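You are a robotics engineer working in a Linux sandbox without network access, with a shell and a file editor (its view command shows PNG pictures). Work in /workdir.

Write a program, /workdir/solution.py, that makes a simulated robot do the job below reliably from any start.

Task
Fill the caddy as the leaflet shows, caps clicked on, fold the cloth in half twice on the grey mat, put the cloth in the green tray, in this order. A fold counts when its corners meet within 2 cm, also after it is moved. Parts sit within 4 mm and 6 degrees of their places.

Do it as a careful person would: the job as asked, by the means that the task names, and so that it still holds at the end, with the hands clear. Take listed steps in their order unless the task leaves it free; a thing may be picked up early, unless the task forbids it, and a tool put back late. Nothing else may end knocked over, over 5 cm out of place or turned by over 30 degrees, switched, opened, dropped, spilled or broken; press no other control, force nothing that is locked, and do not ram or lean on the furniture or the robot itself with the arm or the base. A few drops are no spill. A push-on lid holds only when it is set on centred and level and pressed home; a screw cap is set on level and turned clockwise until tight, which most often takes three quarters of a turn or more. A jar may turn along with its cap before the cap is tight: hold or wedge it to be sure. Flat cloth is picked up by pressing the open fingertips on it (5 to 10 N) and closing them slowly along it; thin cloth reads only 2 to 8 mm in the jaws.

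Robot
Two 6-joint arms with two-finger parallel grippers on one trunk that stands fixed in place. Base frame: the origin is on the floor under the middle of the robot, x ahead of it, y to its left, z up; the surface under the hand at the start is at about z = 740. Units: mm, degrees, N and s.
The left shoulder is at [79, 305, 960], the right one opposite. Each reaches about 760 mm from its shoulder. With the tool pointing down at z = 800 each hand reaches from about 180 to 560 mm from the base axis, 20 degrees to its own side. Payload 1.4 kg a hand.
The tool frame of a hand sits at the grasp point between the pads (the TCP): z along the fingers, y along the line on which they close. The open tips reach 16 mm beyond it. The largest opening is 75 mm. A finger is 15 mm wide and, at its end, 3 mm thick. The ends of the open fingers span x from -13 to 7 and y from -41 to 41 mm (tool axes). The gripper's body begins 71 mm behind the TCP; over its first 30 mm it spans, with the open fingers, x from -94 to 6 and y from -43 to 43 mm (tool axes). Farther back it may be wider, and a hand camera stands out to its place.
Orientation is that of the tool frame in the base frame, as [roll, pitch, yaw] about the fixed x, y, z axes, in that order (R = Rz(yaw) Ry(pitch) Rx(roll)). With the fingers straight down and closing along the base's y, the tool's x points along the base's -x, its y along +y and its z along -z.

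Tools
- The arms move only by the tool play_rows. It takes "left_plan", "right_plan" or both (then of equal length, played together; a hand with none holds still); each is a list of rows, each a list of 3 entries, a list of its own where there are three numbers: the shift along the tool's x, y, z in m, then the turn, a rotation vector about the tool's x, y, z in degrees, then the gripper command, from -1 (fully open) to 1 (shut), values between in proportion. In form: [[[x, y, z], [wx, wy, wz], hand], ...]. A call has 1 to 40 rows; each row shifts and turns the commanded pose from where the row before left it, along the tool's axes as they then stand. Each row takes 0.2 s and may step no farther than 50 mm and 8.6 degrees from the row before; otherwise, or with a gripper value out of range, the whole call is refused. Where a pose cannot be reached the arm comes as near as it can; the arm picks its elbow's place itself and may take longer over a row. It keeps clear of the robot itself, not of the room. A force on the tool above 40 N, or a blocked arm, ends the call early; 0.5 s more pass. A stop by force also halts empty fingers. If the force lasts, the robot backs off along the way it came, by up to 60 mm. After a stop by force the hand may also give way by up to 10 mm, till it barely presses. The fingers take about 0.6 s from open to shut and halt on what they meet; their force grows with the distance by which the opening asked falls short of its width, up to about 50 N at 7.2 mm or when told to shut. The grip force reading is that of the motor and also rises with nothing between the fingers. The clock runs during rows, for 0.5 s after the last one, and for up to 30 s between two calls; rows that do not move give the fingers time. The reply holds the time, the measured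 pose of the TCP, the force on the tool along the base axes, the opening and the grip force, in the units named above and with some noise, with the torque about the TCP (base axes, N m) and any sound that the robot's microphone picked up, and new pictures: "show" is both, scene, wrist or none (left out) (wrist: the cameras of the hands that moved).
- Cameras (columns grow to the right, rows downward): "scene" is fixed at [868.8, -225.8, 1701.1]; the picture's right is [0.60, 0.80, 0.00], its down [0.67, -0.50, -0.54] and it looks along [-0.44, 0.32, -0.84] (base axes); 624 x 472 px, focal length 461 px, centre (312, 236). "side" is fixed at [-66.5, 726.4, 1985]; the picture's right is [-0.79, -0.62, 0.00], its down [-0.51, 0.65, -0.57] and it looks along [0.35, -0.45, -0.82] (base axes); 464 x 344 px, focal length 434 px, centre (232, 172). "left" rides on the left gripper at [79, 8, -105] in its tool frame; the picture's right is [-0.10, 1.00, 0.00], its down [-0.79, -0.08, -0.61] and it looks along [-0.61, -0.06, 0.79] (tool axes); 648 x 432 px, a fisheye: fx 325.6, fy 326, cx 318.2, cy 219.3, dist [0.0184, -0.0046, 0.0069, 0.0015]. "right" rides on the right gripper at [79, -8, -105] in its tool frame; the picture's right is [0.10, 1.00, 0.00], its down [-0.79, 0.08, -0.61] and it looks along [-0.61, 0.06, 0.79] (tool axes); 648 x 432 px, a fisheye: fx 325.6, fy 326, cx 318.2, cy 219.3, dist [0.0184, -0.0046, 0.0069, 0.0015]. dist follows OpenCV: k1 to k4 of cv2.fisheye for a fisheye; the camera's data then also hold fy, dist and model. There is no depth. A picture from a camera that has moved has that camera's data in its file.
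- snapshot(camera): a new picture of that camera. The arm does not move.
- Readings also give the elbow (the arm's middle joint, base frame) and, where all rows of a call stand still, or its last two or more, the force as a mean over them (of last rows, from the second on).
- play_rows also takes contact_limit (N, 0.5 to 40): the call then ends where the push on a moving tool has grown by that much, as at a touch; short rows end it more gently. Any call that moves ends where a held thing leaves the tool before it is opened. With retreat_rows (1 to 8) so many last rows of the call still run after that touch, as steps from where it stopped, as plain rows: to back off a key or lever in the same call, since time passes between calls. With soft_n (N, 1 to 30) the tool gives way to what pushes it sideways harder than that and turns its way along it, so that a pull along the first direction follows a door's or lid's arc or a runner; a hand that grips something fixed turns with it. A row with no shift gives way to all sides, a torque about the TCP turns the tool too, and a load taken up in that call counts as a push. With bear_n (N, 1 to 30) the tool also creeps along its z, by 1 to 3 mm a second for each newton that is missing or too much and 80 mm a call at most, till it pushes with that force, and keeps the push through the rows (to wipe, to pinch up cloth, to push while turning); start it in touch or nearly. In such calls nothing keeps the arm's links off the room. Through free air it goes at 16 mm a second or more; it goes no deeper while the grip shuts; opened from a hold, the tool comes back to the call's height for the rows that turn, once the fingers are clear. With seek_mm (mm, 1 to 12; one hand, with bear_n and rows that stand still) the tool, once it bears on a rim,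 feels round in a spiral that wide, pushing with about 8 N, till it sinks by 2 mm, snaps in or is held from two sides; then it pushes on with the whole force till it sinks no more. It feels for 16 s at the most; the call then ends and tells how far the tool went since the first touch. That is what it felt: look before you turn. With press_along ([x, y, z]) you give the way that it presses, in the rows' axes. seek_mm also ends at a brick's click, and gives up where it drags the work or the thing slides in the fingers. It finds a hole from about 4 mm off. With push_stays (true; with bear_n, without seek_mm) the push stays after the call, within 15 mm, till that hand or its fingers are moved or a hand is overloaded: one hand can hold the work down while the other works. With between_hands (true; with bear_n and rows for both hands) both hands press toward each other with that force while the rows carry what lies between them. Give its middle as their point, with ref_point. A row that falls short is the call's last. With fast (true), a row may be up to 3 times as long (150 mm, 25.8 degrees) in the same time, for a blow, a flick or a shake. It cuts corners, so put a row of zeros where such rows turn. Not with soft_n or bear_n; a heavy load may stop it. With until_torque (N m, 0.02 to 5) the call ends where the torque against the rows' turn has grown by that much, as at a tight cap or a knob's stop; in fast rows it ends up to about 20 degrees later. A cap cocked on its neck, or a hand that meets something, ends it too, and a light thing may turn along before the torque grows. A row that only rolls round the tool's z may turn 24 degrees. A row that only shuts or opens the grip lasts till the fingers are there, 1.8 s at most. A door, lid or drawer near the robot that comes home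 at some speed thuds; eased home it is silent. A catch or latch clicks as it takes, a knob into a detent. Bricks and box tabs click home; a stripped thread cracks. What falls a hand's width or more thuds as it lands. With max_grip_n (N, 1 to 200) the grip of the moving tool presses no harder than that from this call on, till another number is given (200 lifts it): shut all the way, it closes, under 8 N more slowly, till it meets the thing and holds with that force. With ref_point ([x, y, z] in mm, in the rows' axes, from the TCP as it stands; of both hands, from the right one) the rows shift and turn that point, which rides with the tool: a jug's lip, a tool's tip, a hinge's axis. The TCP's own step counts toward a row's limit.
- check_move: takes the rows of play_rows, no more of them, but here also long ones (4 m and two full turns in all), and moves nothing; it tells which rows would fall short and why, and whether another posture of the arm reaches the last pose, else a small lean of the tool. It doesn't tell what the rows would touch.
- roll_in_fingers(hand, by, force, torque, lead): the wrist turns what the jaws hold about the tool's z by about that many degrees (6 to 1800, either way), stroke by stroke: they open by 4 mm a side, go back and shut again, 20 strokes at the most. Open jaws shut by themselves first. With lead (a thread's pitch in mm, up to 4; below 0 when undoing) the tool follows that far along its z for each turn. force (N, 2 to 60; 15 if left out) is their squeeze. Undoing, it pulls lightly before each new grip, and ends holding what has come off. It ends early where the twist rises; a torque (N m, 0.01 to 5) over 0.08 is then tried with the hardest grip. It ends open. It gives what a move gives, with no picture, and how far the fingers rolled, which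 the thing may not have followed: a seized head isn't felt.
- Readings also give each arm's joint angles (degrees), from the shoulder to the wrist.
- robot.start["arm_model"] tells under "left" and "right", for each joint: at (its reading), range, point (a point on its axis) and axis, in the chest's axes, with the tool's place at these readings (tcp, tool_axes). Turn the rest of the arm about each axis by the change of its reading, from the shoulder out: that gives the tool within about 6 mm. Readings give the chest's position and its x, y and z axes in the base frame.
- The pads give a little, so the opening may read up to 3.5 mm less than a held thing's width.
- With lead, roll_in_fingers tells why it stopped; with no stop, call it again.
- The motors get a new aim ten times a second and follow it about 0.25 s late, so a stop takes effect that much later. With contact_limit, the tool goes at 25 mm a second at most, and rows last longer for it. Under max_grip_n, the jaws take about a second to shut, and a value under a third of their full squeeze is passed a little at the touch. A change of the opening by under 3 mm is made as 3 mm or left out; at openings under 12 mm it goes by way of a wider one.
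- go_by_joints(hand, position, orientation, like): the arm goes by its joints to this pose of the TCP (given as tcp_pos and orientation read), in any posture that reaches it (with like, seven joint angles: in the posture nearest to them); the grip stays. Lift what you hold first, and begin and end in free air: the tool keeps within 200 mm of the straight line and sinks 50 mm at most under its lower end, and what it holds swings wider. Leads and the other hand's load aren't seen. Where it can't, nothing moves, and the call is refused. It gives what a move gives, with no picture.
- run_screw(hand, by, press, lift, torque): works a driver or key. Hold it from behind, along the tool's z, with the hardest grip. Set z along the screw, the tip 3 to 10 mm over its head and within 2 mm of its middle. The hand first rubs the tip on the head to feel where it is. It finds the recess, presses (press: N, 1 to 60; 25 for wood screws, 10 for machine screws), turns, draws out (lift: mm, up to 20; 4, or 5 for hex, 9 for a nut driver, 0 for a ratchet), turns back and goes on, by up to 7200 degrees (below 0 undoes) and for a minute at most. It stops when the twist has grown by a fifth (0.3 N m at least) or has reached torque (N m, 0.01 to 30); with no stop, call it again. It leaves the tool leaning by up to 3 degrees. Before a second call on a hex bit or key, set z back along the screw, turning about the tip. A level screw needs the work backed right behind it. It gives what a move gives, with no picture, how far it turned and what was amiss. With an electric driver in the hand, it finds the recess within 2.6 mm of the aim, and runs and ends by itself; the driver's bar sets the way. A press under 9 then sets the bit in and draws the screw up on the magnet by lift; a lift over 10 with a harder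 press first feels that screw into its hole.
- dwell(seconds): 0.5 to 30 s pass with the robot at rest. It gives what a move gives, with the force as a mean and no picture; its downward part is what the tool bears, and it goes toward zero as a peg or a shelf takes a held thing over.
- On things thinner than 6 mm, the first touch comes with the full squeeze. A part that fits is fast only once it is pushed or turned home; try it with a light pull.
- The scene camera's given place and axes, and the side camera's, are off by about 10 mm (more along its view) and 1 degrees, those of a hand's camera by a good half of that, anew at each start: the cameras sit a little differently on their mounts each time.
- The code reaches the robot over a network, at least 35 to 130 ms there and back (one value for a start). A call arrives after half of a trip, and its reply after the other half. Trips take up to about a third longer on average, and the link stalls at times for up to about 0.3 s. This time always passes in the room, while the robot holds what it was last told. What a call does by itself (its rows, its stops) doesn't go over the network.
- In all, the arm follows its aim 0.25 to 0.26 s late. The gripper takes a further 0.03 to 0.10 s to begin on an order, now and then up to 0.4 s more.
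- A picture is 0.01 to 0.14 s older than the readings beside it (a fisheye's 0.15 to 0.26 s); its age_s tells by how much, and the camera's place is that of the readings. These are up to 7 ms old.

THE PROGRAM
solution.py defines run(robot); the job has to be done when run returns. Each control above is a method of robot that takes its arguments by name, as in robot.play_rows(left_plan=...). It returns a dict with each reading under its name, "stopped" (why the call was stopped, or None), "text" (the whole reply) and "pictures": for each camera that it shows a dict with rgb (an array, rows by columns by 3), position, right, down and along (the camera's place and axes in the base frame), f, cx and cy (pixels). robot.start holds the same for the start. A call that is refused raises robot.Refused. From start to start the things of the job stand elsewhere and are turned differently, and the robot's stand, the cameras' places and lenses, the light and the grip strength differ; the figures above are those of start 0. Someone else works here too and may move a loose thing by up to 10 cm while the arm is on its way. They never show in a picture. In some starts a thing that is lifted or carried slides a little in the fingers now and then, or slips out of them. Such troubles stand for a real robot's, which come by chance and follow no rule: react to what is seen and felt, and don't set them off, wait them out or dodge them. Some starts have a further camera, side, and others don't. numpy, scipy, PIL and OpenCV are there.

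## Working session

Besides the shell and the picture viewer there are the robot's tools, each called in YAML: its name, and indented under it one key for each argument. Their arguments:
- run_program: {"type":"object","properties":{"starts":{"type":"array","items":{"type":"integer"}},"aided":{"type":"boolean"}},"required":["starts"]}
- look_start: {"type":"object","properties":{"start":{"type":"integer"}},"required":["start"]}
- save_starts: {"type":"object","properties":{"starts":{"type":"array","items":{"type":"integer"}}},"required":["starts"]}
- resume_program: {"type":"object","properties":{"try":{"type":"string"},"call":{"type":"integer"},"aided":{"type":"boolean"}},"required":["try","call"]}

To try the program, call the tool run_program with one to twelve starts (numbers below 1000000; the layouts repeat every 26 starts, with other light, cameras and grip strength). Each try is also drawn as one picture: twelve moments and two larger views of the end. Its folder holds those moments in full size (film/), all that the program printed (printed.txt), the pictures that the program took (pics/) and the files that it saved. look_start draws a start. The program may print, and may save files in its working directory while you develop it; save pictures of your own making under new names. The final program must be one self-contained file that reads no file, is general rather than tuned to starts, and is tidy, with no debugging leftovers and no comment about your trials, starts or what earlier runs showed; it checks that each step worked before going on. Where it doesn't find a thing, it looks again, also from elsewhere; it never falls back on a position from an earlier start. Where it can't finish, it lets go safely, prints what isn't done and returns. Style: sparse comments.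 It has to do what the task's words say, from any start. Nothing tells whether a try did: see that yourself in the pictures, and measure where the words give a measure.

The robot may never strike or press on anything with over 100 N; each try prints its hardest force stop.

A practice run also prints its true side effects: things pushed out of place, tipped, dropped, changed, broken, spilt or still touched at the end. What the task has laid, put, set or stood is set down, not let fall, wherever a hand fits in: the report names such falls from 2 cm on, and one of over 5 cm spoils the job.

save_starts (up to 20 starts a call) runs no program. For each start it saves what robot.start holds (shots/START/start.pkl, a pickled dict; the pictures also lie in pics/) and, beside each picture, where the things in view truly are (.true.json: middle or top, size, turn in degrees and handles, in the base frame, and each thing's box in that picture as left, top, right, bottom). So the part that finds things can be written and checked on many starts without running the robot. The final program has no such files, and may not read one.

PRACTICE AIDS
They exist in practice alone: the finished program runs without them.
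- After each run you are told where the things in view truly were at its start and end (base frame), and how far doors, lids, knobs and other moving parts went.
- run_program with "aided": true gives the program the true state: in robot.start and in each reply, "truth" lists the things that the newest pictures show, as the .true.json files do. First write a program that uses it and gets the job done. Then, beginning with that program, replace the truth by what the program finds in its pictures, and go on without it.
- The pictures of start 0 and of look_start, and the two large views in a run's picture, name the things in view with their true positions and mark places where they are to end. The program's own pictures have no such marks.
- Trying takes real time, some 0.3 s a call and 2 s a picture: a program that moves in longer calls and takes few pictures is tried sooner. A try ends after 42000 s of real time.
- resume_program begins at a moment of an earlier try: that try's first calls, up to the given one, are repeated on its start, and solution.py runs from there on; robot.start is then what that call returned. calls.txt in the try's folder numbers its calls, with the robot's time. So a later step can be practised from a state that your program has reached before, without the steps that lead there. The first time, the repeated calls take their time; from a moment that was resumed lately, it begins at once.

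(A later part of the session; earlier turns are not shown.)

```bash
cd /workdir && cat src/d_view.py src/f_things.py
```

```text
class Lens:
    """A hand's fisheye camera."""

    def __init__(self, picture):
        self.K = np.array([picture['f'], picture['fy'], picture['cx'], picture['cy']], float)
        self.dist = np.r_[np.array(picture['dist'], float)[::-1], 1.]
        self.size = picture['rgb'].shape[:2]
        self.cast = np.ones(3, np.float32)

    def pixels(self, X):
        r = np.maximum(np.hypot(X[..., 0], X[..., 1]), 1e-9)
        angle = np.minimum(np.arctan2(r, X[..., 2]), 1.6)
        return self.K[2:] + self.K[:2] * X[..., :2] * (angle * np.polyval(self.dist, angle ** 2) / r)[..., None]

    def rays(self, uv):
        xy = (uv - self.K[2:]) / self.K[:2]
        angle = bent = np.maximum(norm(xy), 1e-9)
        for _ in range(6):
            angle = bent / np.polyval(self.dist, angle ** 2)
        return np.concatenate([xy * (np.sin(angle) / bent)[..., None], np.cos(angle)[..., None]], -1)


def sample(image, uv):
    flat_ = uv.reshape(-1, 2).astype(np.float32)
    padded = np.r_[flat_, np.zeros((-len(flat_) % 512 + 512, 2), np.float32)].reshape(-1, 512, 2)
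    values = cv2.remap(image, padded, None, cv2.INTER_LINEAR)
    return values.reshape((-1,) + image.shape[2:])[:len(flat_)].reshape(uv.shape[:-1] + image.shape[2:])


class View:
    """A picture from a hand's camera, with the arm's state when it was taken."""

    def __init__(self, arm, rgb):
        self.arm, self.lens, self.rgb = arm, arm.lens, rgb
        self.q, self.opening = arm.q.copy(), arm.opening
        self.update()

    def update(self):
        self.tool = self.arm.tool(self.q)
        self.pose = self.tool * self.arm.mount

    def pixels(self, points):
        return self.lens.pixels((points - self.pose.p) @ self.pose.R)

    def ground(self, uv, z):
        ray = self.lens.rays(np.asarray(uv, float)) @ self.pose.R.T
        return self.pose.p + ray * ((z - self.pose.p[2]) / np.minimum(ray[..., 2:], -1e-3))

    @cached_property
    def clear(self):
        """The pixels that the hand leaves free."""
        covered = np.zeros(self.lens.size, np.uint8)
        body = np.concatenate([along([[x, -60, -68], [x, 60, -68]], 10) for x in (10, -94)])
        for part in [finger_points(self.opening, sign, 4) for sign in (-1, 1)] + [body]:
            uv = self.lens.pixels(self.arm.mount.inv().carry(part))
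            cv2.fillConvexPoly(covered, cv2.convexHull(np.round(uv).astype(np.int32)), 1)
        v, u = np.indices(covered.shape)
        covered[(np.hypot(u - self.lens.K[2], v - self.lens.K[3]) > 350) | (v > 395)] = 1
        return 1 - cv2.dilate(covered, np.ones((9, 9), np.uint8), borderValue=1)

    def sees(self, points):
        return sample(self.clear, self.pixels(points)) > 0

    def white(self):
        """The colour of the brightest part of the table in view."""
        grid = np.stack(np.meshgrid(np.arange(0, self.lens.size[1], 4), np.arange(0, self.lens.size[0], 4)), -1)
        spots = self.ground(grid, TABLE)
        values = self.rgb[::4, ::4][(self.clear[::4, ::4] > 0) & (norm(spots - self.pose.p) < 900)].astype(np.float32)
        if len(values) < 100:
            return 180 * self.lens.cast
        level = (values / self.lens.cast).min(1)
        return np.median(values[level >= np.percentile(level, 85)], 0)

    @cached_property
    def colour(self):
        """The picture scaled so that the table is about 1, 1, 1."""
        level = np.clip((self.white() / self.lens.cast).max(), 110, 255)
        return (self.rgb / (self.lens.cast * level)).astype(np.float32)

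    @cached_property
    def dullness(self):
        """Low on all that is dark or coloured."""
        return cv2.GaussianBlur(self.colour ** 1.5, (0, 0), .6).min(2)

    def edges(self, outline, reach):
        """Looks for each point of an outline (point, tangent, way to the brighter side) across the edge."""
        points = outline[:, 0]
        uv = self.pixels(points)
        tangent = unit(self.pixels(points + .1 * outline[:, 1]) - uv)
        normal = tangent[:, ::-1] * [1, -1]
        normal *= np.sign(np.sum(normal * (self.pixels(points + .1 * outline[:, 2]) - uv), 1))[:, None]
        steps = np.arange(-reach - 1.5, reach + 1.6, .5)
        lines = uv[:, None] + steps[:, None] * normal[:, None]
        profile = sum(sample(self.dullness, lines + k * tangent[:, None]) for k in (-1, 0, 1)) / 3
        free = sample(self.clear, lines)
        slope = (profile[:, 4:] - profile[:, :-4]) * free[:, 4:] * free[:, :-4]
        rows = np.arange(len(uv))
        peaks = (slope[:, 1:-1] >= slope[:, 2:]) & (slope[:, 1:-1] > slope[:, :-2])
        best = 1 + (peaks * slope[:, 1:-1] / (1 + (steps[3:-3] / reach) ** 2)).argmax(1)
        before, top, after = (slope[rows, best + k] for k in (-1, 0, 1))
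        offset = steps[best + 2] + .5 * np.clip((after - before) / np.maximum(4 * top - 2 * before - 2 * after, 1e-6), -.5, .5)
        return uv + offset[:, None] * normal, normal, top * peaks[rows, best - 1] / (profile[rows, best + 4] + .3)


def rim(corners, step, bright=1.):
    """Outline of a level, anticlockwise polygon; brighter outside, or inside."""
    corners = np.asarray(corners, float)
    parts = []
    for a, b in zip(corners, np.roll(corners, -1, 0)):
        n = max(int(norm(b - a) / step), 1)
        points = a + (b - a) * ((np.arange(n) + .5) / n)[:, None]
        parts.append(np.stack(np.broadcast_arrays(points, unit(b - a), bright * np.cross(unit(b - a), UP)), 1))
    return np.concatenate(parts)


def rectangle(x0, x1, y0, y1, z):
    return np.array([[x0, y0, z], [x1, y0, z], [x1, y1, z], [x0, y1, z]], float)


def circle(x, y, z, radius, n=24):
    return [x, y, z] + radius * rot(2, np.arange(n) * 360 / n)[..., 0]


def placed(outline, pose):
    return outline @ pose.R.T + np.array([pose.p, [0, 0, 0], [0, 0, 0]])


class Map:
    """A grid over the table, for pictures as from straight above."""

    def __init__(self, x0, x1, y0, y1, step):
        self.step, self.corner = step, np.array([x0, y0], float)
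        self.xy = np.stack(np.meshgrid(np.arange(x0, x1, step), np.arange(y0, y1, step), indexing='ij'), -1).astype(float)

    def spots(self, z):
        return np.dstack([self.xy, np.full(self.xy.shape[:2], z)])

    def layers(self, views, z):
        """Each view's colours at that height; NaN where it sees nothing."""
        layers = []
        for view in views:
            uv = view.pixels(self.spots(z))
            layers.append(np.where(sample(view.clear, uv)[..., None] > 0, sample(view.colour, uv), np.nan))
        return np.array(layers)

    def search(self, terms, yaws):
        """Best place and yaw of a pattern: terms pair an evidence map with a weight function of x and y."""
        best = np.full(self.xy.shape[:2], -np.inf, np.float32), np.zeros(self.xy.shape[:2])
        for yaw in yaws:
            score = 0
            for evidence, radius, weight in terms:
                ticks = np.arange(-int(radius / self.step), int(radius / self.step) + 1) * self.step
                x, y = np.moveaxis(np.stack(np.meshgrid(ticks, ticks, indexing='ij'), -1) @ rot(2, yaw)[:2, :2], -1, 0)
                score = score + cv2.filter2D(np.float32(evidence), -1, np.float32(weight(x, y)), borderType=cv2.BORDER_CONSTANT)
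            best[1][score > best[0]] = yaw
            np.maximum(best[0], score, out=best[0])
        return best

    def peaks(self, scores, yaws, count, apart):
        scores, found = scores.copy(), []
        for _ in range(count):
            i = np.unravel_index(scores.argmax(), scores.shape)
            found.append((float(scores[i]), *self.xy[i], yaws[i]))
            scores[norm(self.xy - self.xy[i]) < apart] = -np.inf
        return found


def share(region):
    return region / max(region.sum(), 1)


def consensus(values, quantile=.5, least=1):
    """A quantile over the views that see each spot; 0 where too few do."""
    count = np.sum(~np.isnan(values), 0)
    index = np.maximum(count - 1, 0) * quantile
    ordered = np.sort(values, 0)
    middle = sum(np.take_along_axis(ordered, f(index).astype(int)[None], 0)[0] for f in (np.floor, np.ceil)) / 2
    return np.where(count >= least, middle, 0)
INKS = ('black', 'blue', 'red', 'green')
HUES = {'red': (1, 11), 'orange': (24, 9), 'yellow': (46, 9), 'green': (137, 25), 'blue': (226, 7.5), 'cloth': (214, 14)}
HOLES = {ink: np.array([-66. + 44 * k, 30., 46.]) for k, ink in enumerate(INKS)}
FLOOR, DECK = 4., 20.
POCKET, RING = np.array([-27., -20., FLOOR]), np.array([61., -20., FLOOR])
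MARKER_LENGTH, CAP_LENGTH, CAP_SEAT = 128., 40., 100.


def painted(outline):
    """Edges that show from wherever they can be seen."""
    return np.concatenate([outline, outline[:, 2:], -outline[:, 2:]], 1)


def creases(points, tangent, one, other):
    """Edges that show only as the silhouette between two faces."""
    return np.stack(np.broadcast_arrays(points, tangent, one + other, one, other), -2).reshape(-1, 5, 3)


def lathe(profile, ends):
    """Edges of a coloured piece of revolution; each end is 'free' or borders on 'white'."""
    out, step = rot(2, np.arange(48) * 7.5)[..., 0], rot(2, 3.75)
    z, r = np.array(profile, float).T
    sides = [unit(out * (z[k + 1] - z[k]) - UP * (r[k + 1] - r[k])) for k in range(len(z) - 1)]
    edges = []
    for k, side in enumerate(sides):
        a, b = out * r[k] + UP * z[k], out * r[k + 1] + UP * z[k + 1]
        n = int((z[k + 1] - z[k]) / 2)
        edges += [creases(a + (b - a) * (i + .5) / n, unit(b - a), side @ step, side @ step.T) for i in range(n)]
    for k, sign in ((0, -1), (-1, 1)):
        points, tangent, away = (out * r[k] + UP * z[k])[::2], np.cross(UP, out)[::2], sign * UP
        if ends[k] == 'free':
            edges.append(creases(points, tangent, sides[k][::2], away))
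        elif ends[k] == 'white':
            edges.append(painted(np.stack(np.broadcast_arrays(points, tangent, away), 1)))
    return np.concatenate(edges)


def brick(x, y, z):
    edges = []
    for height, face in ((0, -UP), (z, UP)):
        points, tangent, side = np.moveaxis(rim(rectangle(-x, x, -y, y, height), 4), 1, 0)
        edges.append(creases(points, tangent, side, face))
    for a, b in ((1, 1), (1, -1), (-1, 1), (-1, -1)):
        edges.append(creases(np.linspace([a * x, b * y, 3], [a * x, b * y, z - 3], 6), UP, np.array([a, 0., 0.]), np.array([0., b, 0.])))
    return np.concatenate(edges)


def beads(z0, z1, radius):
    return np.array([[0, 0, z, radius] for z in np.linspace(z0 + radius, z1 - radius, int((z1 - z0) / radius))])


class Shape:
    def __init__(self, edges, solids, balls=None):
        self.edges, self.solids, self.balls = edges, solids, balls

    def outline(self, eye):
        sight = eye - self.edges[:, 0]
        return self.edges[np.sum(sight * self.edges[:, 3], 1) * np.sum(sight * self.edges[:, 4], 1) < 0, :3]


MARKER = Shape(np.r_[lathe([(0, 8.5), (21.5, 8.5)], ('free', 'white')), lathe([(79.5, 8.6), (99, 8.6)], ('white', None)),
                     lathe([(102, 7), (110, 7), (121, 3)], (None, None))],
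               [rod(0, 100, 8.5), rod(100, 113, 7), rod(113, MARKER_LENGTH, 4)], np.r_[beads(0, 112, 9), beads(110, MARKER_LENGTH, 5)])
CAP = Shape(lathe([(.4, 10), (CAP_LENGTH - .4, 10)], ('free', 'free')), [rod(.4, CAP_LENGTH - .4, 10)], beads(0, CAP_LENGTH, 10))
BOTTLE = Shape(lathe([(0, 18.25), (77, 18.25)], ('free', None)), [rod(0, 82, 18.25), rod(82, 102, 11), rod(102, 117, 7)],
               np.r_[beads(0, 90, 18.25), beads(88, 117, 10)])
ERASER = Shape(brick(54.3, 21.9, 29.8), [box(-54.5, 54.5, -22.2, 22.2, 0, 30)],
               np.array([[x, y, 15.5, 15.5] for x in np.linspace(-42, 42, 6) for y in (-9, 9)]))
CADDY = Shape(painted(np.concatenate([rim(circle(*hole, 9.5, 16), 9) for hole in HOLES.values()] + [
    rim(rectangle(-90, 90, 10, 50, 46), 5, -1), rim(circle(*RING[:2], DECK, 20.3), 9), rim(rectangle(-84, 30, -44.5, 4.5, DECK), 5),
    rim(rectangle(-90, 90, -50, 40, DECK), 5, -1)])),
    [box(-90, 90, 10, 50, 0, 46), box(-90, 90, -50, 10, 0, DECK)])
TRAY = Shape(brick(101, 101, 30), [box(97, 102, -102, 102, 0, 30).at(flat(0, 0, 0, yaw)) for yaw in (0, 90, 180, 270)])


class Thing:
    def __init__(self, name, shape, colour=None):
        self.name, self.shape, self.colour = name, shape, colour
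        self.pose = None

    def solids(self):
        return [solid.at(self.pose) for solid in self.shape.solids] if self.pose else []


def hidden(points, eye, solids, margin):
    rays = points[:, None] + unit(eye - points)[:, None] * np.arange(2., 150, 3)[:, None]
    return gap(solids, np.dstack([rays, np.zeros(rays.shape[:2])]), 3.) < margin


def fit(shape, pose, views, spread, reaches=(8, 4, 2), others=(), held=False):
    """Moves a shape onto its edges in the views; returns its pose and the share of its outline that was found."""
    x, spread = np.zeros(6), np.array(spread, float)
    moved = lambda x: Pose(pose.p + x[:3], turn(x[3:]) @ pose.R)
    for reach in reaches:
        terms, expected = [], 0
        for view in views:
            frame = view.tool if held else Pose()
            where = frame * moved(x)
            eye = where.inv().carry(view.pose.p[None])[0]
            outline = shape.outline(eye)
            outline = outline[view.sees(where.carry(outline[:, 0])) & ~hidden(outline[:, 0], eye, shape.solids, -.7)]
            outline = outline[~hidden(where.carry(outline[:, 0]), view.pose.p, others, 2)]
            if len(outline):
                uv, normal, strength = view.edges(placed(outline, where), reach)
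                good = strength > .025
                terms.append((view, frame, outline[good, 0], uv[good], normal[good], np.minimum(strength[good] / .12, 1)))
                expected += len(outline)
        if expected < 12:
            return pose, 0.
        misses = lambda x: np.concatenate([np.sum((view.pixels((frame * moved(x)).carry(points)) - uv) * normal, 1)
                                           for view, frame, points, uv, normal, _ in terms])
        trust = np.concatenate([term[-1] for term in terms])
        for leeway in (.6 * reach, .4 * reach, .3 * reach):
            miss = misses(x)
            weight = trust / (1 + (miss / leeway) ** 2) / .7
            J = np.stack([misses(x + 1e-3 * e) - miss for e in np.eye(6)], 1) * weight[:, None] / 1e-3
            x -= np.linalg.solve(J.T @ J + np.diag(spread ** -2), J.T @ (weight * miss) + x / spread ** 2)
    return moved(x), float(np.sum(np.abs(misses(x)) < 1.2) / expected)


def tint(colour, name):
    """How surely pixels have that colour, from 0 to 1; NaN stays."""
    if name == 'black':
        return np.clip((.48 - colour.max(-1)) * 7, 0, 1) * np.clip((.16 - np.ptp(colour, axis=-1)) * 15, 0, 1)
    if name == 'white':
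        return np.clip((colour.min(-1) - .55) * 6, 0, 1) * np.clip((.2 - np.ptp(colour, axis=-1)) * 12, 0, 1)
    hsv = cv2.cvtColor(np.float32(np.nan_to_num(colour)).reshape(-1, 1, 3), cv2.COLOR_RGB2HSV).reshape(colour.shape)
    hue, width = HUES[name]
    return np.clip(3.5 - 3 * np.abs(wrap(hsv[..., 0] - hue)) / width, 0, 1) * np.clip((hsv[..., 1] - .22) * 7, 0, 1) + 0 * colour[..., 0]


def patch(x, y, x0, x1, half):
    return (x >= x0) & (x <= x1) & (np.abs(y) <= half)


def lying(x, y, z, yaw):
    return Pose([x, y, z], rot(2, yaw) @ rot(1, 90))


def guesses(thing, views, grid, count=3):
    """Likely poses of a thing that rests on the table, from its colours as seen from above."""
    def evidence(z, name=thing.colour):
        return consensus(tint(grid.layers(views, z), name), .4)

    def blob(x0, x1, half, fringe=7):
        return lambda x, y: share(patch(x, y, x0, x1, half)) - .7 * share(
            patch(x, y, x0 - 2 * fringe, x1 + 2 * fringe, half + 2 * fringe) & ~patch(x, y, x0 - fringe, x1 + fringe, half + fringe))

    def best(terms, yaws, apart=15):
        return [peak[1:] for peak in grid.peaks(*grid.search(terms, yaws), count, apart) if peak[0] > .3]

    if thing.shape is MARKER:
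        terms = [(evidence(TABLE + 12), 80, lambda x, y: .4 * share(patch(x, y, -62, -43, 7)) + .4 * share(patch(x, y, 20, 42, 7))
                  + .2 * share(patch(x, y, 42, 58, 4)) - .7 * share(patch(x, y, -34, 12, 8)) - .4 * share(patch(x, y, 48, 64, 14) & (np.abs(y) > 8))),
                 (evidence(TABLE + 14, 'white') - 1, 80, lambda x, y: .4 * share(patch(x, y, -34, 12, 5)))]
        return [lying(x, y, TABLE + 12, yaw) * Pose(-64 * UP) for x, y, yaw in best(terms, np.arange(0, 360, 5))]
    if thing.shape is CAP:
        return [lying(x, y, TABLE + 10, yaw) * Pose(-20 * UP) for x, y, yaw in best([(evidence(TABLE + 10), 50, blob(-20, 20, 10))], np.arange(0, 180, 7.5))]
    if thing.shape is BOTTLE:
        disc = lambda x, y: (share(np.hypot(x, y) < 18) - .5 * share(np.abs(np.hypot(x, y) - 27) < 6)) / 3
        return [flat(x, y, TABLE) for x, y, _ in best([(evidence(TABLE + z), 40, disc) for z in (8, 40, 72)], [0])]
    if thing.shape is ERASER:
        return [flat(x, y, TABLE, yaw) for x, y, yaw in best([(evidence(TABLE + 30), 90, blob(-55, 55, 22.5, 6))], np.arange(0, 180, 4))]
    if thing.shape is TRAY:
        return [flat(x, y, TABLE, yaw) for x, y, yaw in best([(evidence(TABLE + 18), 190, blob(-101, 101, 101, 14))], np.arange(-45, 45, 5))]
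    off = lambda x, y: np.hypot(wrap(x + 22, 44), y)
    row = lambda x, y: share(patch(x, y, -88, 88, 18) & (off(x, y) > 12)) - share((off(x, y) < 8) & (np.abs(x) < 88))
    light = consensus(grid.layers(views, TABLE + 46).min(-1))
    rows = best([(1.4 * light, 95, row)], np.arange(0, 180, 2), 12)
    return [flat(x, y, TABLE, yaw + flip) * Pose([0, -30, 0]) for x, y, yaw in rows for flip in (0, 180)]


def boards(points, chance):
    """Solids for the leaning leaflets, from the points that were measured on them."""
    found = []
    while len(points) >= 8:
        triples = points[chance.integers(len(points), size=(1500, 3))]
        normals = unit(np.cross(triples[:, 1] - triples[:, 0], triples[:, 2] - triples[:, 0]))
        on = (np.abs(np.sum((points - triples[:, :1]) * normals[:, None], -1)) < 3) & (np.abs(np.abs(normals[:, 2:]) - .5) < .3)
        on &= norm(points - triples[:, :1]) < 480
        on = on[on.sum(1).argmax()]
        if on.sum() < 8:
            break
        middle = points[on].mean(0)
        normal = np.linalg.svd(points[on] - middle)[2][2]
        normal *= np.sign(normal[2])
        level = unit(np.cross(UP, normal))
        face = Pose(middle, np.c_[level, np.cross(normal, level), normal])
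        across, foot = (points[on] - middle) @ level, (TABLE - middle[2]) / face.R[2, 1]
        spare = max((440 - np.ptp(across)) / 2, 20)
        found.append(box(across.min() - spare, across.max() + spare, foot, foot + 340, -120, 2).at(face))
        points = points[found[-1].distance(points) > 15]
    return found


def cloth_outline(views, grid, z):
    """Points round the cloth as seen from above, if it lies at that height."""
    blue = np.uint8(cv2.GaussianBlur(np.float32(consensus(tint(grid.layers(views, z), 'cloth'))), (3, 3), 0) > .5)
    blue = cv2.morphologyEx(blue, cv2.MORPH_OPEN, np.ones((3, 3), np.uint8))
    contour = max(cv2.findContours(blue, cv2.RETR_EXTERNAL, cv2.CHAIN_APPROX_NONE)[0], key=cv2.contourArea, default=None)
    if contour is None or cv2.contourArea(contour) * grid.step ** 2 < 5000:
        raise Stuck('the cloth was not found')
    return grid.corner + grid.step * contour[:, 0, ::-1]


def area(polygon):
    x, y = polygon[..., 0], polygon[..., 1]
    return np.sum(x * np.roll(y, -1, -1) - y * np.roll(x, -1, -1), -1) / 2


def corners_of(outline):
    """The four points of an outline that enclose the most, anticlockwise."""
    hull = cv2.approxPolyDP(cv2.convexHull(np.float32(outline)), 1., True)[:, 0]
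    fours = hull[list(combinations(range(len(hull)), 4))]
    return np.float64(fours[area(fours).argmax()])
```

```bash
cd /workdir && cat src/g_motion.py src/h_survey.py dev/rec.py
```

```text
PARK = {'left': np.array([10., -28., 98., 85., 0., 0.]), 'right': np.array([-25., -28., 98., 85., 0., 0.])}
EFFORT = np.array([1.5, 1.5, 1., .7, .7, .4])
ROBOT = [box(-100, 170, -430, 430, 785, 860), rod(860, 1800, 50)] + [rod(-100, 40, 62).at(Pose(p)) for p in SHOULDER.values()]


def jaw(width):
    return float(np.clip(1 - 2 * width / OPEN, -1, 1))


def resample(values, times):
    return np.stack([np.interp(times, np.arange(len(values)), column) for column in np.transpose(values)], -1)


class Motion:
    """Moves the arms among the obstacles."""

    def __init__(self, robot):
        self.robot = robot
        self.left, self.right = self.arms = [Arm(side, robot.start) for side in ('left', 'right')]
        self.fixtures, self.things = [], []
        self.chance = np.random.default_rng(1)

    def other(self, arm):
        return self.right if arm is self.left else self.left

    def scenery(self, skip=()):
        return [solid for thing in self.things if thing not in skip and all(thing is not arm.held for arm in self.arms)
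                for solid in thing.solids()]

    def obstacles(self, arm, skip=()):
        return self.fixtures + [solid.at(arm.base) for solid in ROBOT] + self.scenery(skip)

    def play(self, orders, grips=None, **options):
        """Sends each arm its motor orders, cut into rows that the robot accepts."""
        sizes = [np.maximum(norm(shift) / 42, norm(swing) / 7.5) for shift, swing in (arm.steps(o) for arm, o in orders.items())]
        times = np.concatenate([k + np.arange(1, n + 1) / n for k, n in enumerate(np.max(sizes, 0).astype(int) + 1)])
        rows = {arm: resample(np.c_[np.r_[[arm.order], o], np.r_[arm.grip, [arm.grip] * len(o) if grips is None else grips]], times)
                for arm, o in orders.items()}
        for part in np.array_split(np.arange(len(times)), (len(times) + 39) // 40):
            plans = {arm.side + '_plan': arm.rows(r[part, :6], r[part, 6]) for arm, r in rows.items()}
            reply = self.robot.play_rows(**plans, **options)
            for arm, r in rows.items():
                arm.order, arm.grip = r[part[-1], :6], r[part[-1], 6]
                arm.read(reply)
            if reply['stopped'] or 'fell short' in reply['text'] or 'out of reach' in reply['text']:
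                for arm in rows:
                    arm.order = arm.q.copy()
                raise Halted(reply['stopped'] or 'a pose was out of reach')
        return reply

    def follow(self, paths, free=True):
        """Takes the arms along paths of joint angles; in free air, what they miss corrects the next orders."""
        self.play({arm: arm.orders(path) for arm, path in paths.items()})
        for arm, path in paths.items():
            if free:
                arm.order = arm.order + .4 * np.clip(arm.q - path[-1], -1.5, 1.5)

    def glide(self, arm, goal, step=20., free=True):
        path = arm.line(goal, step)
        if slack(path).min() < -1:
            raise Stuck('a straight move is out of reach')
        self.follow({arm: path}, free)

    def nudge(self, arm, shift, point=(0., 0., 0.), rows=1, free=True):
        """Shifts a point of the tool a little, by the three strong joints, which move more finely than the wrist."""
        change = np.linalg.solve(arm.levers(point)[:, :3], shift)
        moved = np.r_[np.abs(change) > .025, [False] * 3]
        path = arm.q + np.outer(np.arange(1, rows + 1) / rows, np.r_[change, 0, 0, 0] * moved)
        self.play({arm: np.where(moved, arm.orders(path), arm.order)})
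        if free:
            arm.order = arm.order + .5 * moved * np.clip(arm.q - path[-1], -1, 1)

    def settle(self, arm, target, point=(0., 0., 0.), within=.7, tries=4):
        for _ in range(tries):
            miss = target - (arm.tool() * Pose(point)).p
            if norm(miss * [1, 1, .5]) < within:
                break
            self.nudge(arm, miss, point, int(norm(miss) / 10) + 1)

    def grip(self, arms, width, rows=3, **options):
        return self.play({arm: [arm.order] * rows for arm in arms}, [jaw(width)] * rows, **options)

    def bearing_on(self, arm, force, point):
        """Motor orders with which a point of the tool pushes with a force on what it touches."""
        give = np.degrees(force @ arm.levers(point)) / STIFFNESS
        arm.lead = np.sign(give)
        return arm.q + give + STICTION * np.tanh(give / .3)

    def look(self, arm):
        reply = self.play({arm: [arm.order]}, show='wrist')
        return View(arm, reply['pictures'][arm.side]['rgb'])

    def route(self, arm, goal, margin=25.):
        """Joint angles to pass on a free way to the goal."""
        solids, load = self.obstacles(arm) + self.other(arm).solids(), arm.load()
        ends = np.array([arm.q, goal])
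        tools = arm.tool(ends)
        near = gap(solids, arm.balls(ends, arm.opening, load), margin)

        def clear(q):
            way = norm(arm.tool(q).p[:, None] - tools.p)
            need = np.minimum((near + .2 * way).min(1), margin) - 2
            return (gap(solids, arm.balls(q, arm.opening, load), margin) >= need) & (slack(q) >= min(0, slack(ends).min()))

        nodes = [ends - [0, lift, 0, 0, 0, 0] for lift in (5, 10, 17, 25, 35)]
        nodes += [arm.joints(tools.shifted(way * d)) for d in (30, 70, 130) for way in (UP, -tools.R[..., 2], UP - tools.R[..., 2])]
        nodes += [np.c_[ends[:, 0], [PARK[arm.side][1:]] * 2]]
        nodes += [ends - [0, 12, 0, 0, 0, 0] + self.chance.normal(0, 12, (2, 6)) / EFFORT for _ in range(20)]
        nodes = np.concatenate(nodes)
        nodes = nodes[slack(nodes) > 0]
        nodes = np.r_[ends, nodes[clear(nodes)]]
        cost, passed = norm((nodes[:, None] - nodes) * EFFORT) + 4, set()
        while True:
            length, before = sparse.csgraph.dijkstra(cost, False, 1, True)
            if np.isinf(length[0]):
                raise Stuck('there is no free way for the arm')
            way = [0]
            while way[-1] != 1:
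                way.append(before[way[-1]])
            for a, b in zip(way, way[1:]):
                if (a, b) not in passed and not clear(np.linspace(nodes[a], nodes[b], int(cost[a, b] / 1.5) + 2)).all():
                    cost[a, b] = cost[b, a] = 0
                    break
                passed.add((a, b))
            else:
                return nodes[way[1:]]

    def travel(self, arm, goal):
        if np.abs(goal - arm.q).max() > 1:
            self.follow({arm: arm.sweep(self.route(arm, goal))})

    def park(self, arm):
        self.travel(arm, PARK[arm.side])
def spot_cloth(picture):
    """Rough place of the cloth in a picture of a fixed camera."""
    red, green, blue = np.moveaxis(picture['rgb'].astype(float), -1, 0)
    count, _, stats, centres = cv2.connectedComponentsWithStats(np.uint8((blue > 1.5 * red) & (blue > 1.1 * green) & (blue > 50)))
    if count < 2 or stats[1:, 4].max() < (picture['f'] / 15) ** 2:
        return None
    u, v = (centres[1 + stats[1:, 4].argmax()] - [picture['cx'], picture['cy']]) / picture['f']
    ray = np.array(picture['along']) + u * np.array(picture['right']) + v * np.array(picture['down'])
    return picture['position'] + ray * (MAT - picture['position'][2]) / ray[2]


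class Survey(Motion):
    """Calibrates the arms and keeps track of what is on the table."""

    def outlooks(self, arm, centre, count, scatter=140.):
        """Joint angles, unlike one another, at which the hand's camera looks down on a part of the table."""
        draw = lambda low, high: self.chance.uniform(low, high, 8000)
        tools = Pose(np.c_[draw(260, 620), centre[1] + draw(-260, 260), draw(925, 1060)], aim(draw(-70, 70), draw(-20, 45), draw(-25, 25)))
        q, eye, ray = arm.joints(tools), (tools * arm.mount).p, tools.R @ unit([-.45, 0, .9])
        miss = norm((eye + ray * ((TABLE - eye[:, 2:]) / ray[:, 2:]) - centre)[:, :2])
        good = np.nonzero((slack(q) > 6) & (ray[:, 2] < -.4) & (q[:, 1] > -25))[0]
        good = good[np.argsort(miss[good])][:600]
        good = good[gap(self.obstacles(arm) + self.other(arm).solids(), arm.balls(q[good], OPEN, arm.load())) > 25]
        q = q[good[:max(np.sum(miss[good] < scatter), 3 * count)]]
        picked = [0]
        while len(picked) < min(count, len(q)):
            picked.append(int(norm((q[:, None] - q[picked]) * [1.5, 1, 1, 1, 1.5, .7]).min(1).argmax()))
        return list(q[picked]) if len(q) else []

    def tour(self, arm, centre, count, scatter=140.):
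        self.park(self.other(arm))
        stops, views = self.outlooks(arm, centre, count, scatter), []
        while stops:
            self.travel(arm, stops.pop(int(np.argmin([norm(q - arm.q) for q in stops]))))
            views.append(self.look(arm))
        return views

    def calibrate(self):
        self.fixtures = [box(170, 2000, -2000, 2000, 0, 875)]
        self.park(self.right)
        self.park(self.left)
        cameras = [name for name in ('scene', 'side') if name in self.robot.start['pictures']]
        spots = (spot_cloth(self.robot.snapshot(camera=name)['pictures'][name]) for name in cameras * 2)
        middle = next((spot for spot in spots if spot is not None), None)
        if middle is None:
            raise Stuck('the cloth was not found')
        self.fixtures += [box(765, 2000, -2000, 2000, 0, 2000), box(-2000, 2000, middle[1] + 640, 2000, 0, 2000)]
        self.mat, self.views, self.landmarks = None, {}, []
        for arm, side in ((self.left, 230), (self.right, -120)):
            for attempt in range(3):
                self.views[arm] = self.tour(arm, middle + [40, side, 0], 18 + 4 * attempt, 160)
                calibration = Calibration(arm, self.views[arm])
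                try:
                    self.mat = calibration.solve(self.mat)
                    break
                except Stuck:
                    calibration.undo()
            else:
                raise Stuck(f'the {arm.side} camera could not be calibrated')
            self.landmarks += list(calibration.landmarks())

    def on_mat(self, x, y, z=0.):
        return self.mat.carry(np.array([[x, y, z]], float))[0]

    def locate(self, thing, views):
        """Searches the views for a thing; tells whether it was found."""
        x, y, _ = self.mat.p
        grid = Map(x - 300, x + 400, y - 560, y + 60, 4) if thing.shape is TRAY else Map(x - 290, x + 310, y - 150, y + 590, 2)
        best = None, .55
        for guess in guesses(thing, views, grid):
            near = sorted((view for view in views if view.sees(guess.p[None])[0]), key=lambda view: norm(view.pose.p - guess.p))
            best = max(best, fit(thing.shape, guess, near[:6], [10, 10, 3, 1, 1, 10]), key=lambda found: found[1])
        thing.pose, thing.score = best
        return thing.pose is not None

    def furnish(self):
        self.mat = self.mat * flat(0, 0, 0, -90 * round(bearing(self.mat.R[:, 0]) / 90))
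        self.caddy, self.tray = Thing('caddy', CADDY), Thing('tray', TRAY, 'green')
        self.bottle, self.eraser = Thing('bottle', BOTTLE, 'orange'), Thing('eraser', ERASER, 'yellow')
        self.markers = [Thing(ink + ' marker', MARKER, ink) for ink in INKS]
        self.caps = [Thing(ink + ' cap', CAP, ink) for ink in INKS]
        self.things = [self.caddy, self.tray, self.bottle, self.eraser] + self.markers + self.caps
        points = np.array(self.landmarks)
        points = points[(points[:, 2] > TABLE + 20) & (self.mat.inv().carry(points)[:, 0] > MAT_HALF)]
        self.fixtures = [box(-2000, 2000, -2000, 2000, 0, TABLE), box(-2000, 2000, 760, 2000, -800, 1300).at(self.mat)] + boards(points, self.chance)
        for thing in self.things:
            self.locate(thing, self.views[self.right if thing is self.tray else self.left])
import pickle, time, os, traceback, glob, io
np.set_printoptions(precision=1, suppress=True, linewidth=200)
class Rec:
    def __init__(self, robot, n0=0):
        self._r = robot; self.n = n0; self.start = robot.start; self.Refused = robot.Refused
        self._f = open('log.pkl', 'wb'); self._t = open('text.txt', 'w'); self.truth = {}; self.last = robot.start
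        self._save('start', {}, robot.start)
    def _save(self, name, kw, r):
        r2 = dict(r)
        r2['pictures'] = {k: {**{a: b for a, b in v.items() if a != 'rgb'}, 'png': cv2.imencode('.png', v['rgb'])[1]} for k, v in r.get('pictures', {}).items()} if name == 'start' else list(r.get('pictures', {}))
        pickle.dump((self.n, name, kw, r2), self._f); self._f.flush()
        for t in r.get('truth') or []: self.truth[t['name']] = t
        extra = [l for l in r.get('text', '').split('\n') if l and not l.startswith(('left_', 'right_', 'chest', 'clock', 'left joints', 'right joints'))]
        print(self.n, name, {k: (len(v) if k.endswith('plan') else v) for k, v in kw.items()}, r.get('clock'), r.get('stopped'), extra, file=self._t, flush=True)
    def __getattr__(self, name):
        f = getattr(self._r, name)
        def g(**kw):
            self.n += 1
            r = f(**kw); self._save(name, kw, r)
            if 'clock' in r and name != 'check_move': self.last = r
            return r
        return g
_out = []
def log(*a):
    if not _out: _out.append(open('out.txt', 'w'))
    print(*a, file=_out[0], flush=True)
def _png(b): return cv2.imdecode(b, 1)
def _blank(c): return c.__new__(c)
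class _P(pickle.Pickler):
    def __init__(s, f):
        super().__init__(f); s.names = {id(v): k for k, v in globals().items() if isinstance(v, (type, Shape)) and k[0] != '_' or k in ('_png', '_blank')}
    def persistent_id(s, o):
        if isinstance(o, Rec): return 'robot'
        if isinstance(o, View) : o.__dict__.pop('colour', None); o.__dict__.pop('dullness', None); o.__dict__.pop('clear', None)
        return s.names.get(id(o))
def dump(o, path):
    with open(path, 'wb') as f: _P(f).dump(o)
def undump(path, robot=None):
    class U(pickle.Unpickler):
        def persistent_load(s, k): return robot if k == 'robot' else globals()[k]
    return U(open(path, 'rb')).load()
def checkpoint(bench, tag=''):
    r = bench.robot
    dump(bench.__dict__, 'ck_%d_%s_%s.pkl' % (r.n, tag, r.last.get('clock'))); log('checkpoint', r.n, tag)
def restore(cls, robot):
    st = robot.start; best = None
    for f in sorted(glob.glob('/workdir/runs/*/ck_*.pkl')):
        if abs(float(f[:-4].split('_')[-1]) - st['clock']) > .45: continue
        d = undump(f, robot)
        miss = sum(np.abs(a.q - joints_of(st, a.side)).max() for a in d['arms']) + abs(float(f[:-4].split('_')[-1]) - st['clock']) - 9 * (os.path.exists('/workdir/tmp/from') and '/' + open('/workdir/tmp/from').read().strip() in f)
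        if best is None or miss <= best[0]: best = miss, f, d
    b = cls.__new__(cls); b.__dict__.update(best[2]); robot.n = int(os.path.basename(best[1]).split('_')[1]); log('restored', best[1], best[0])
    return b
```

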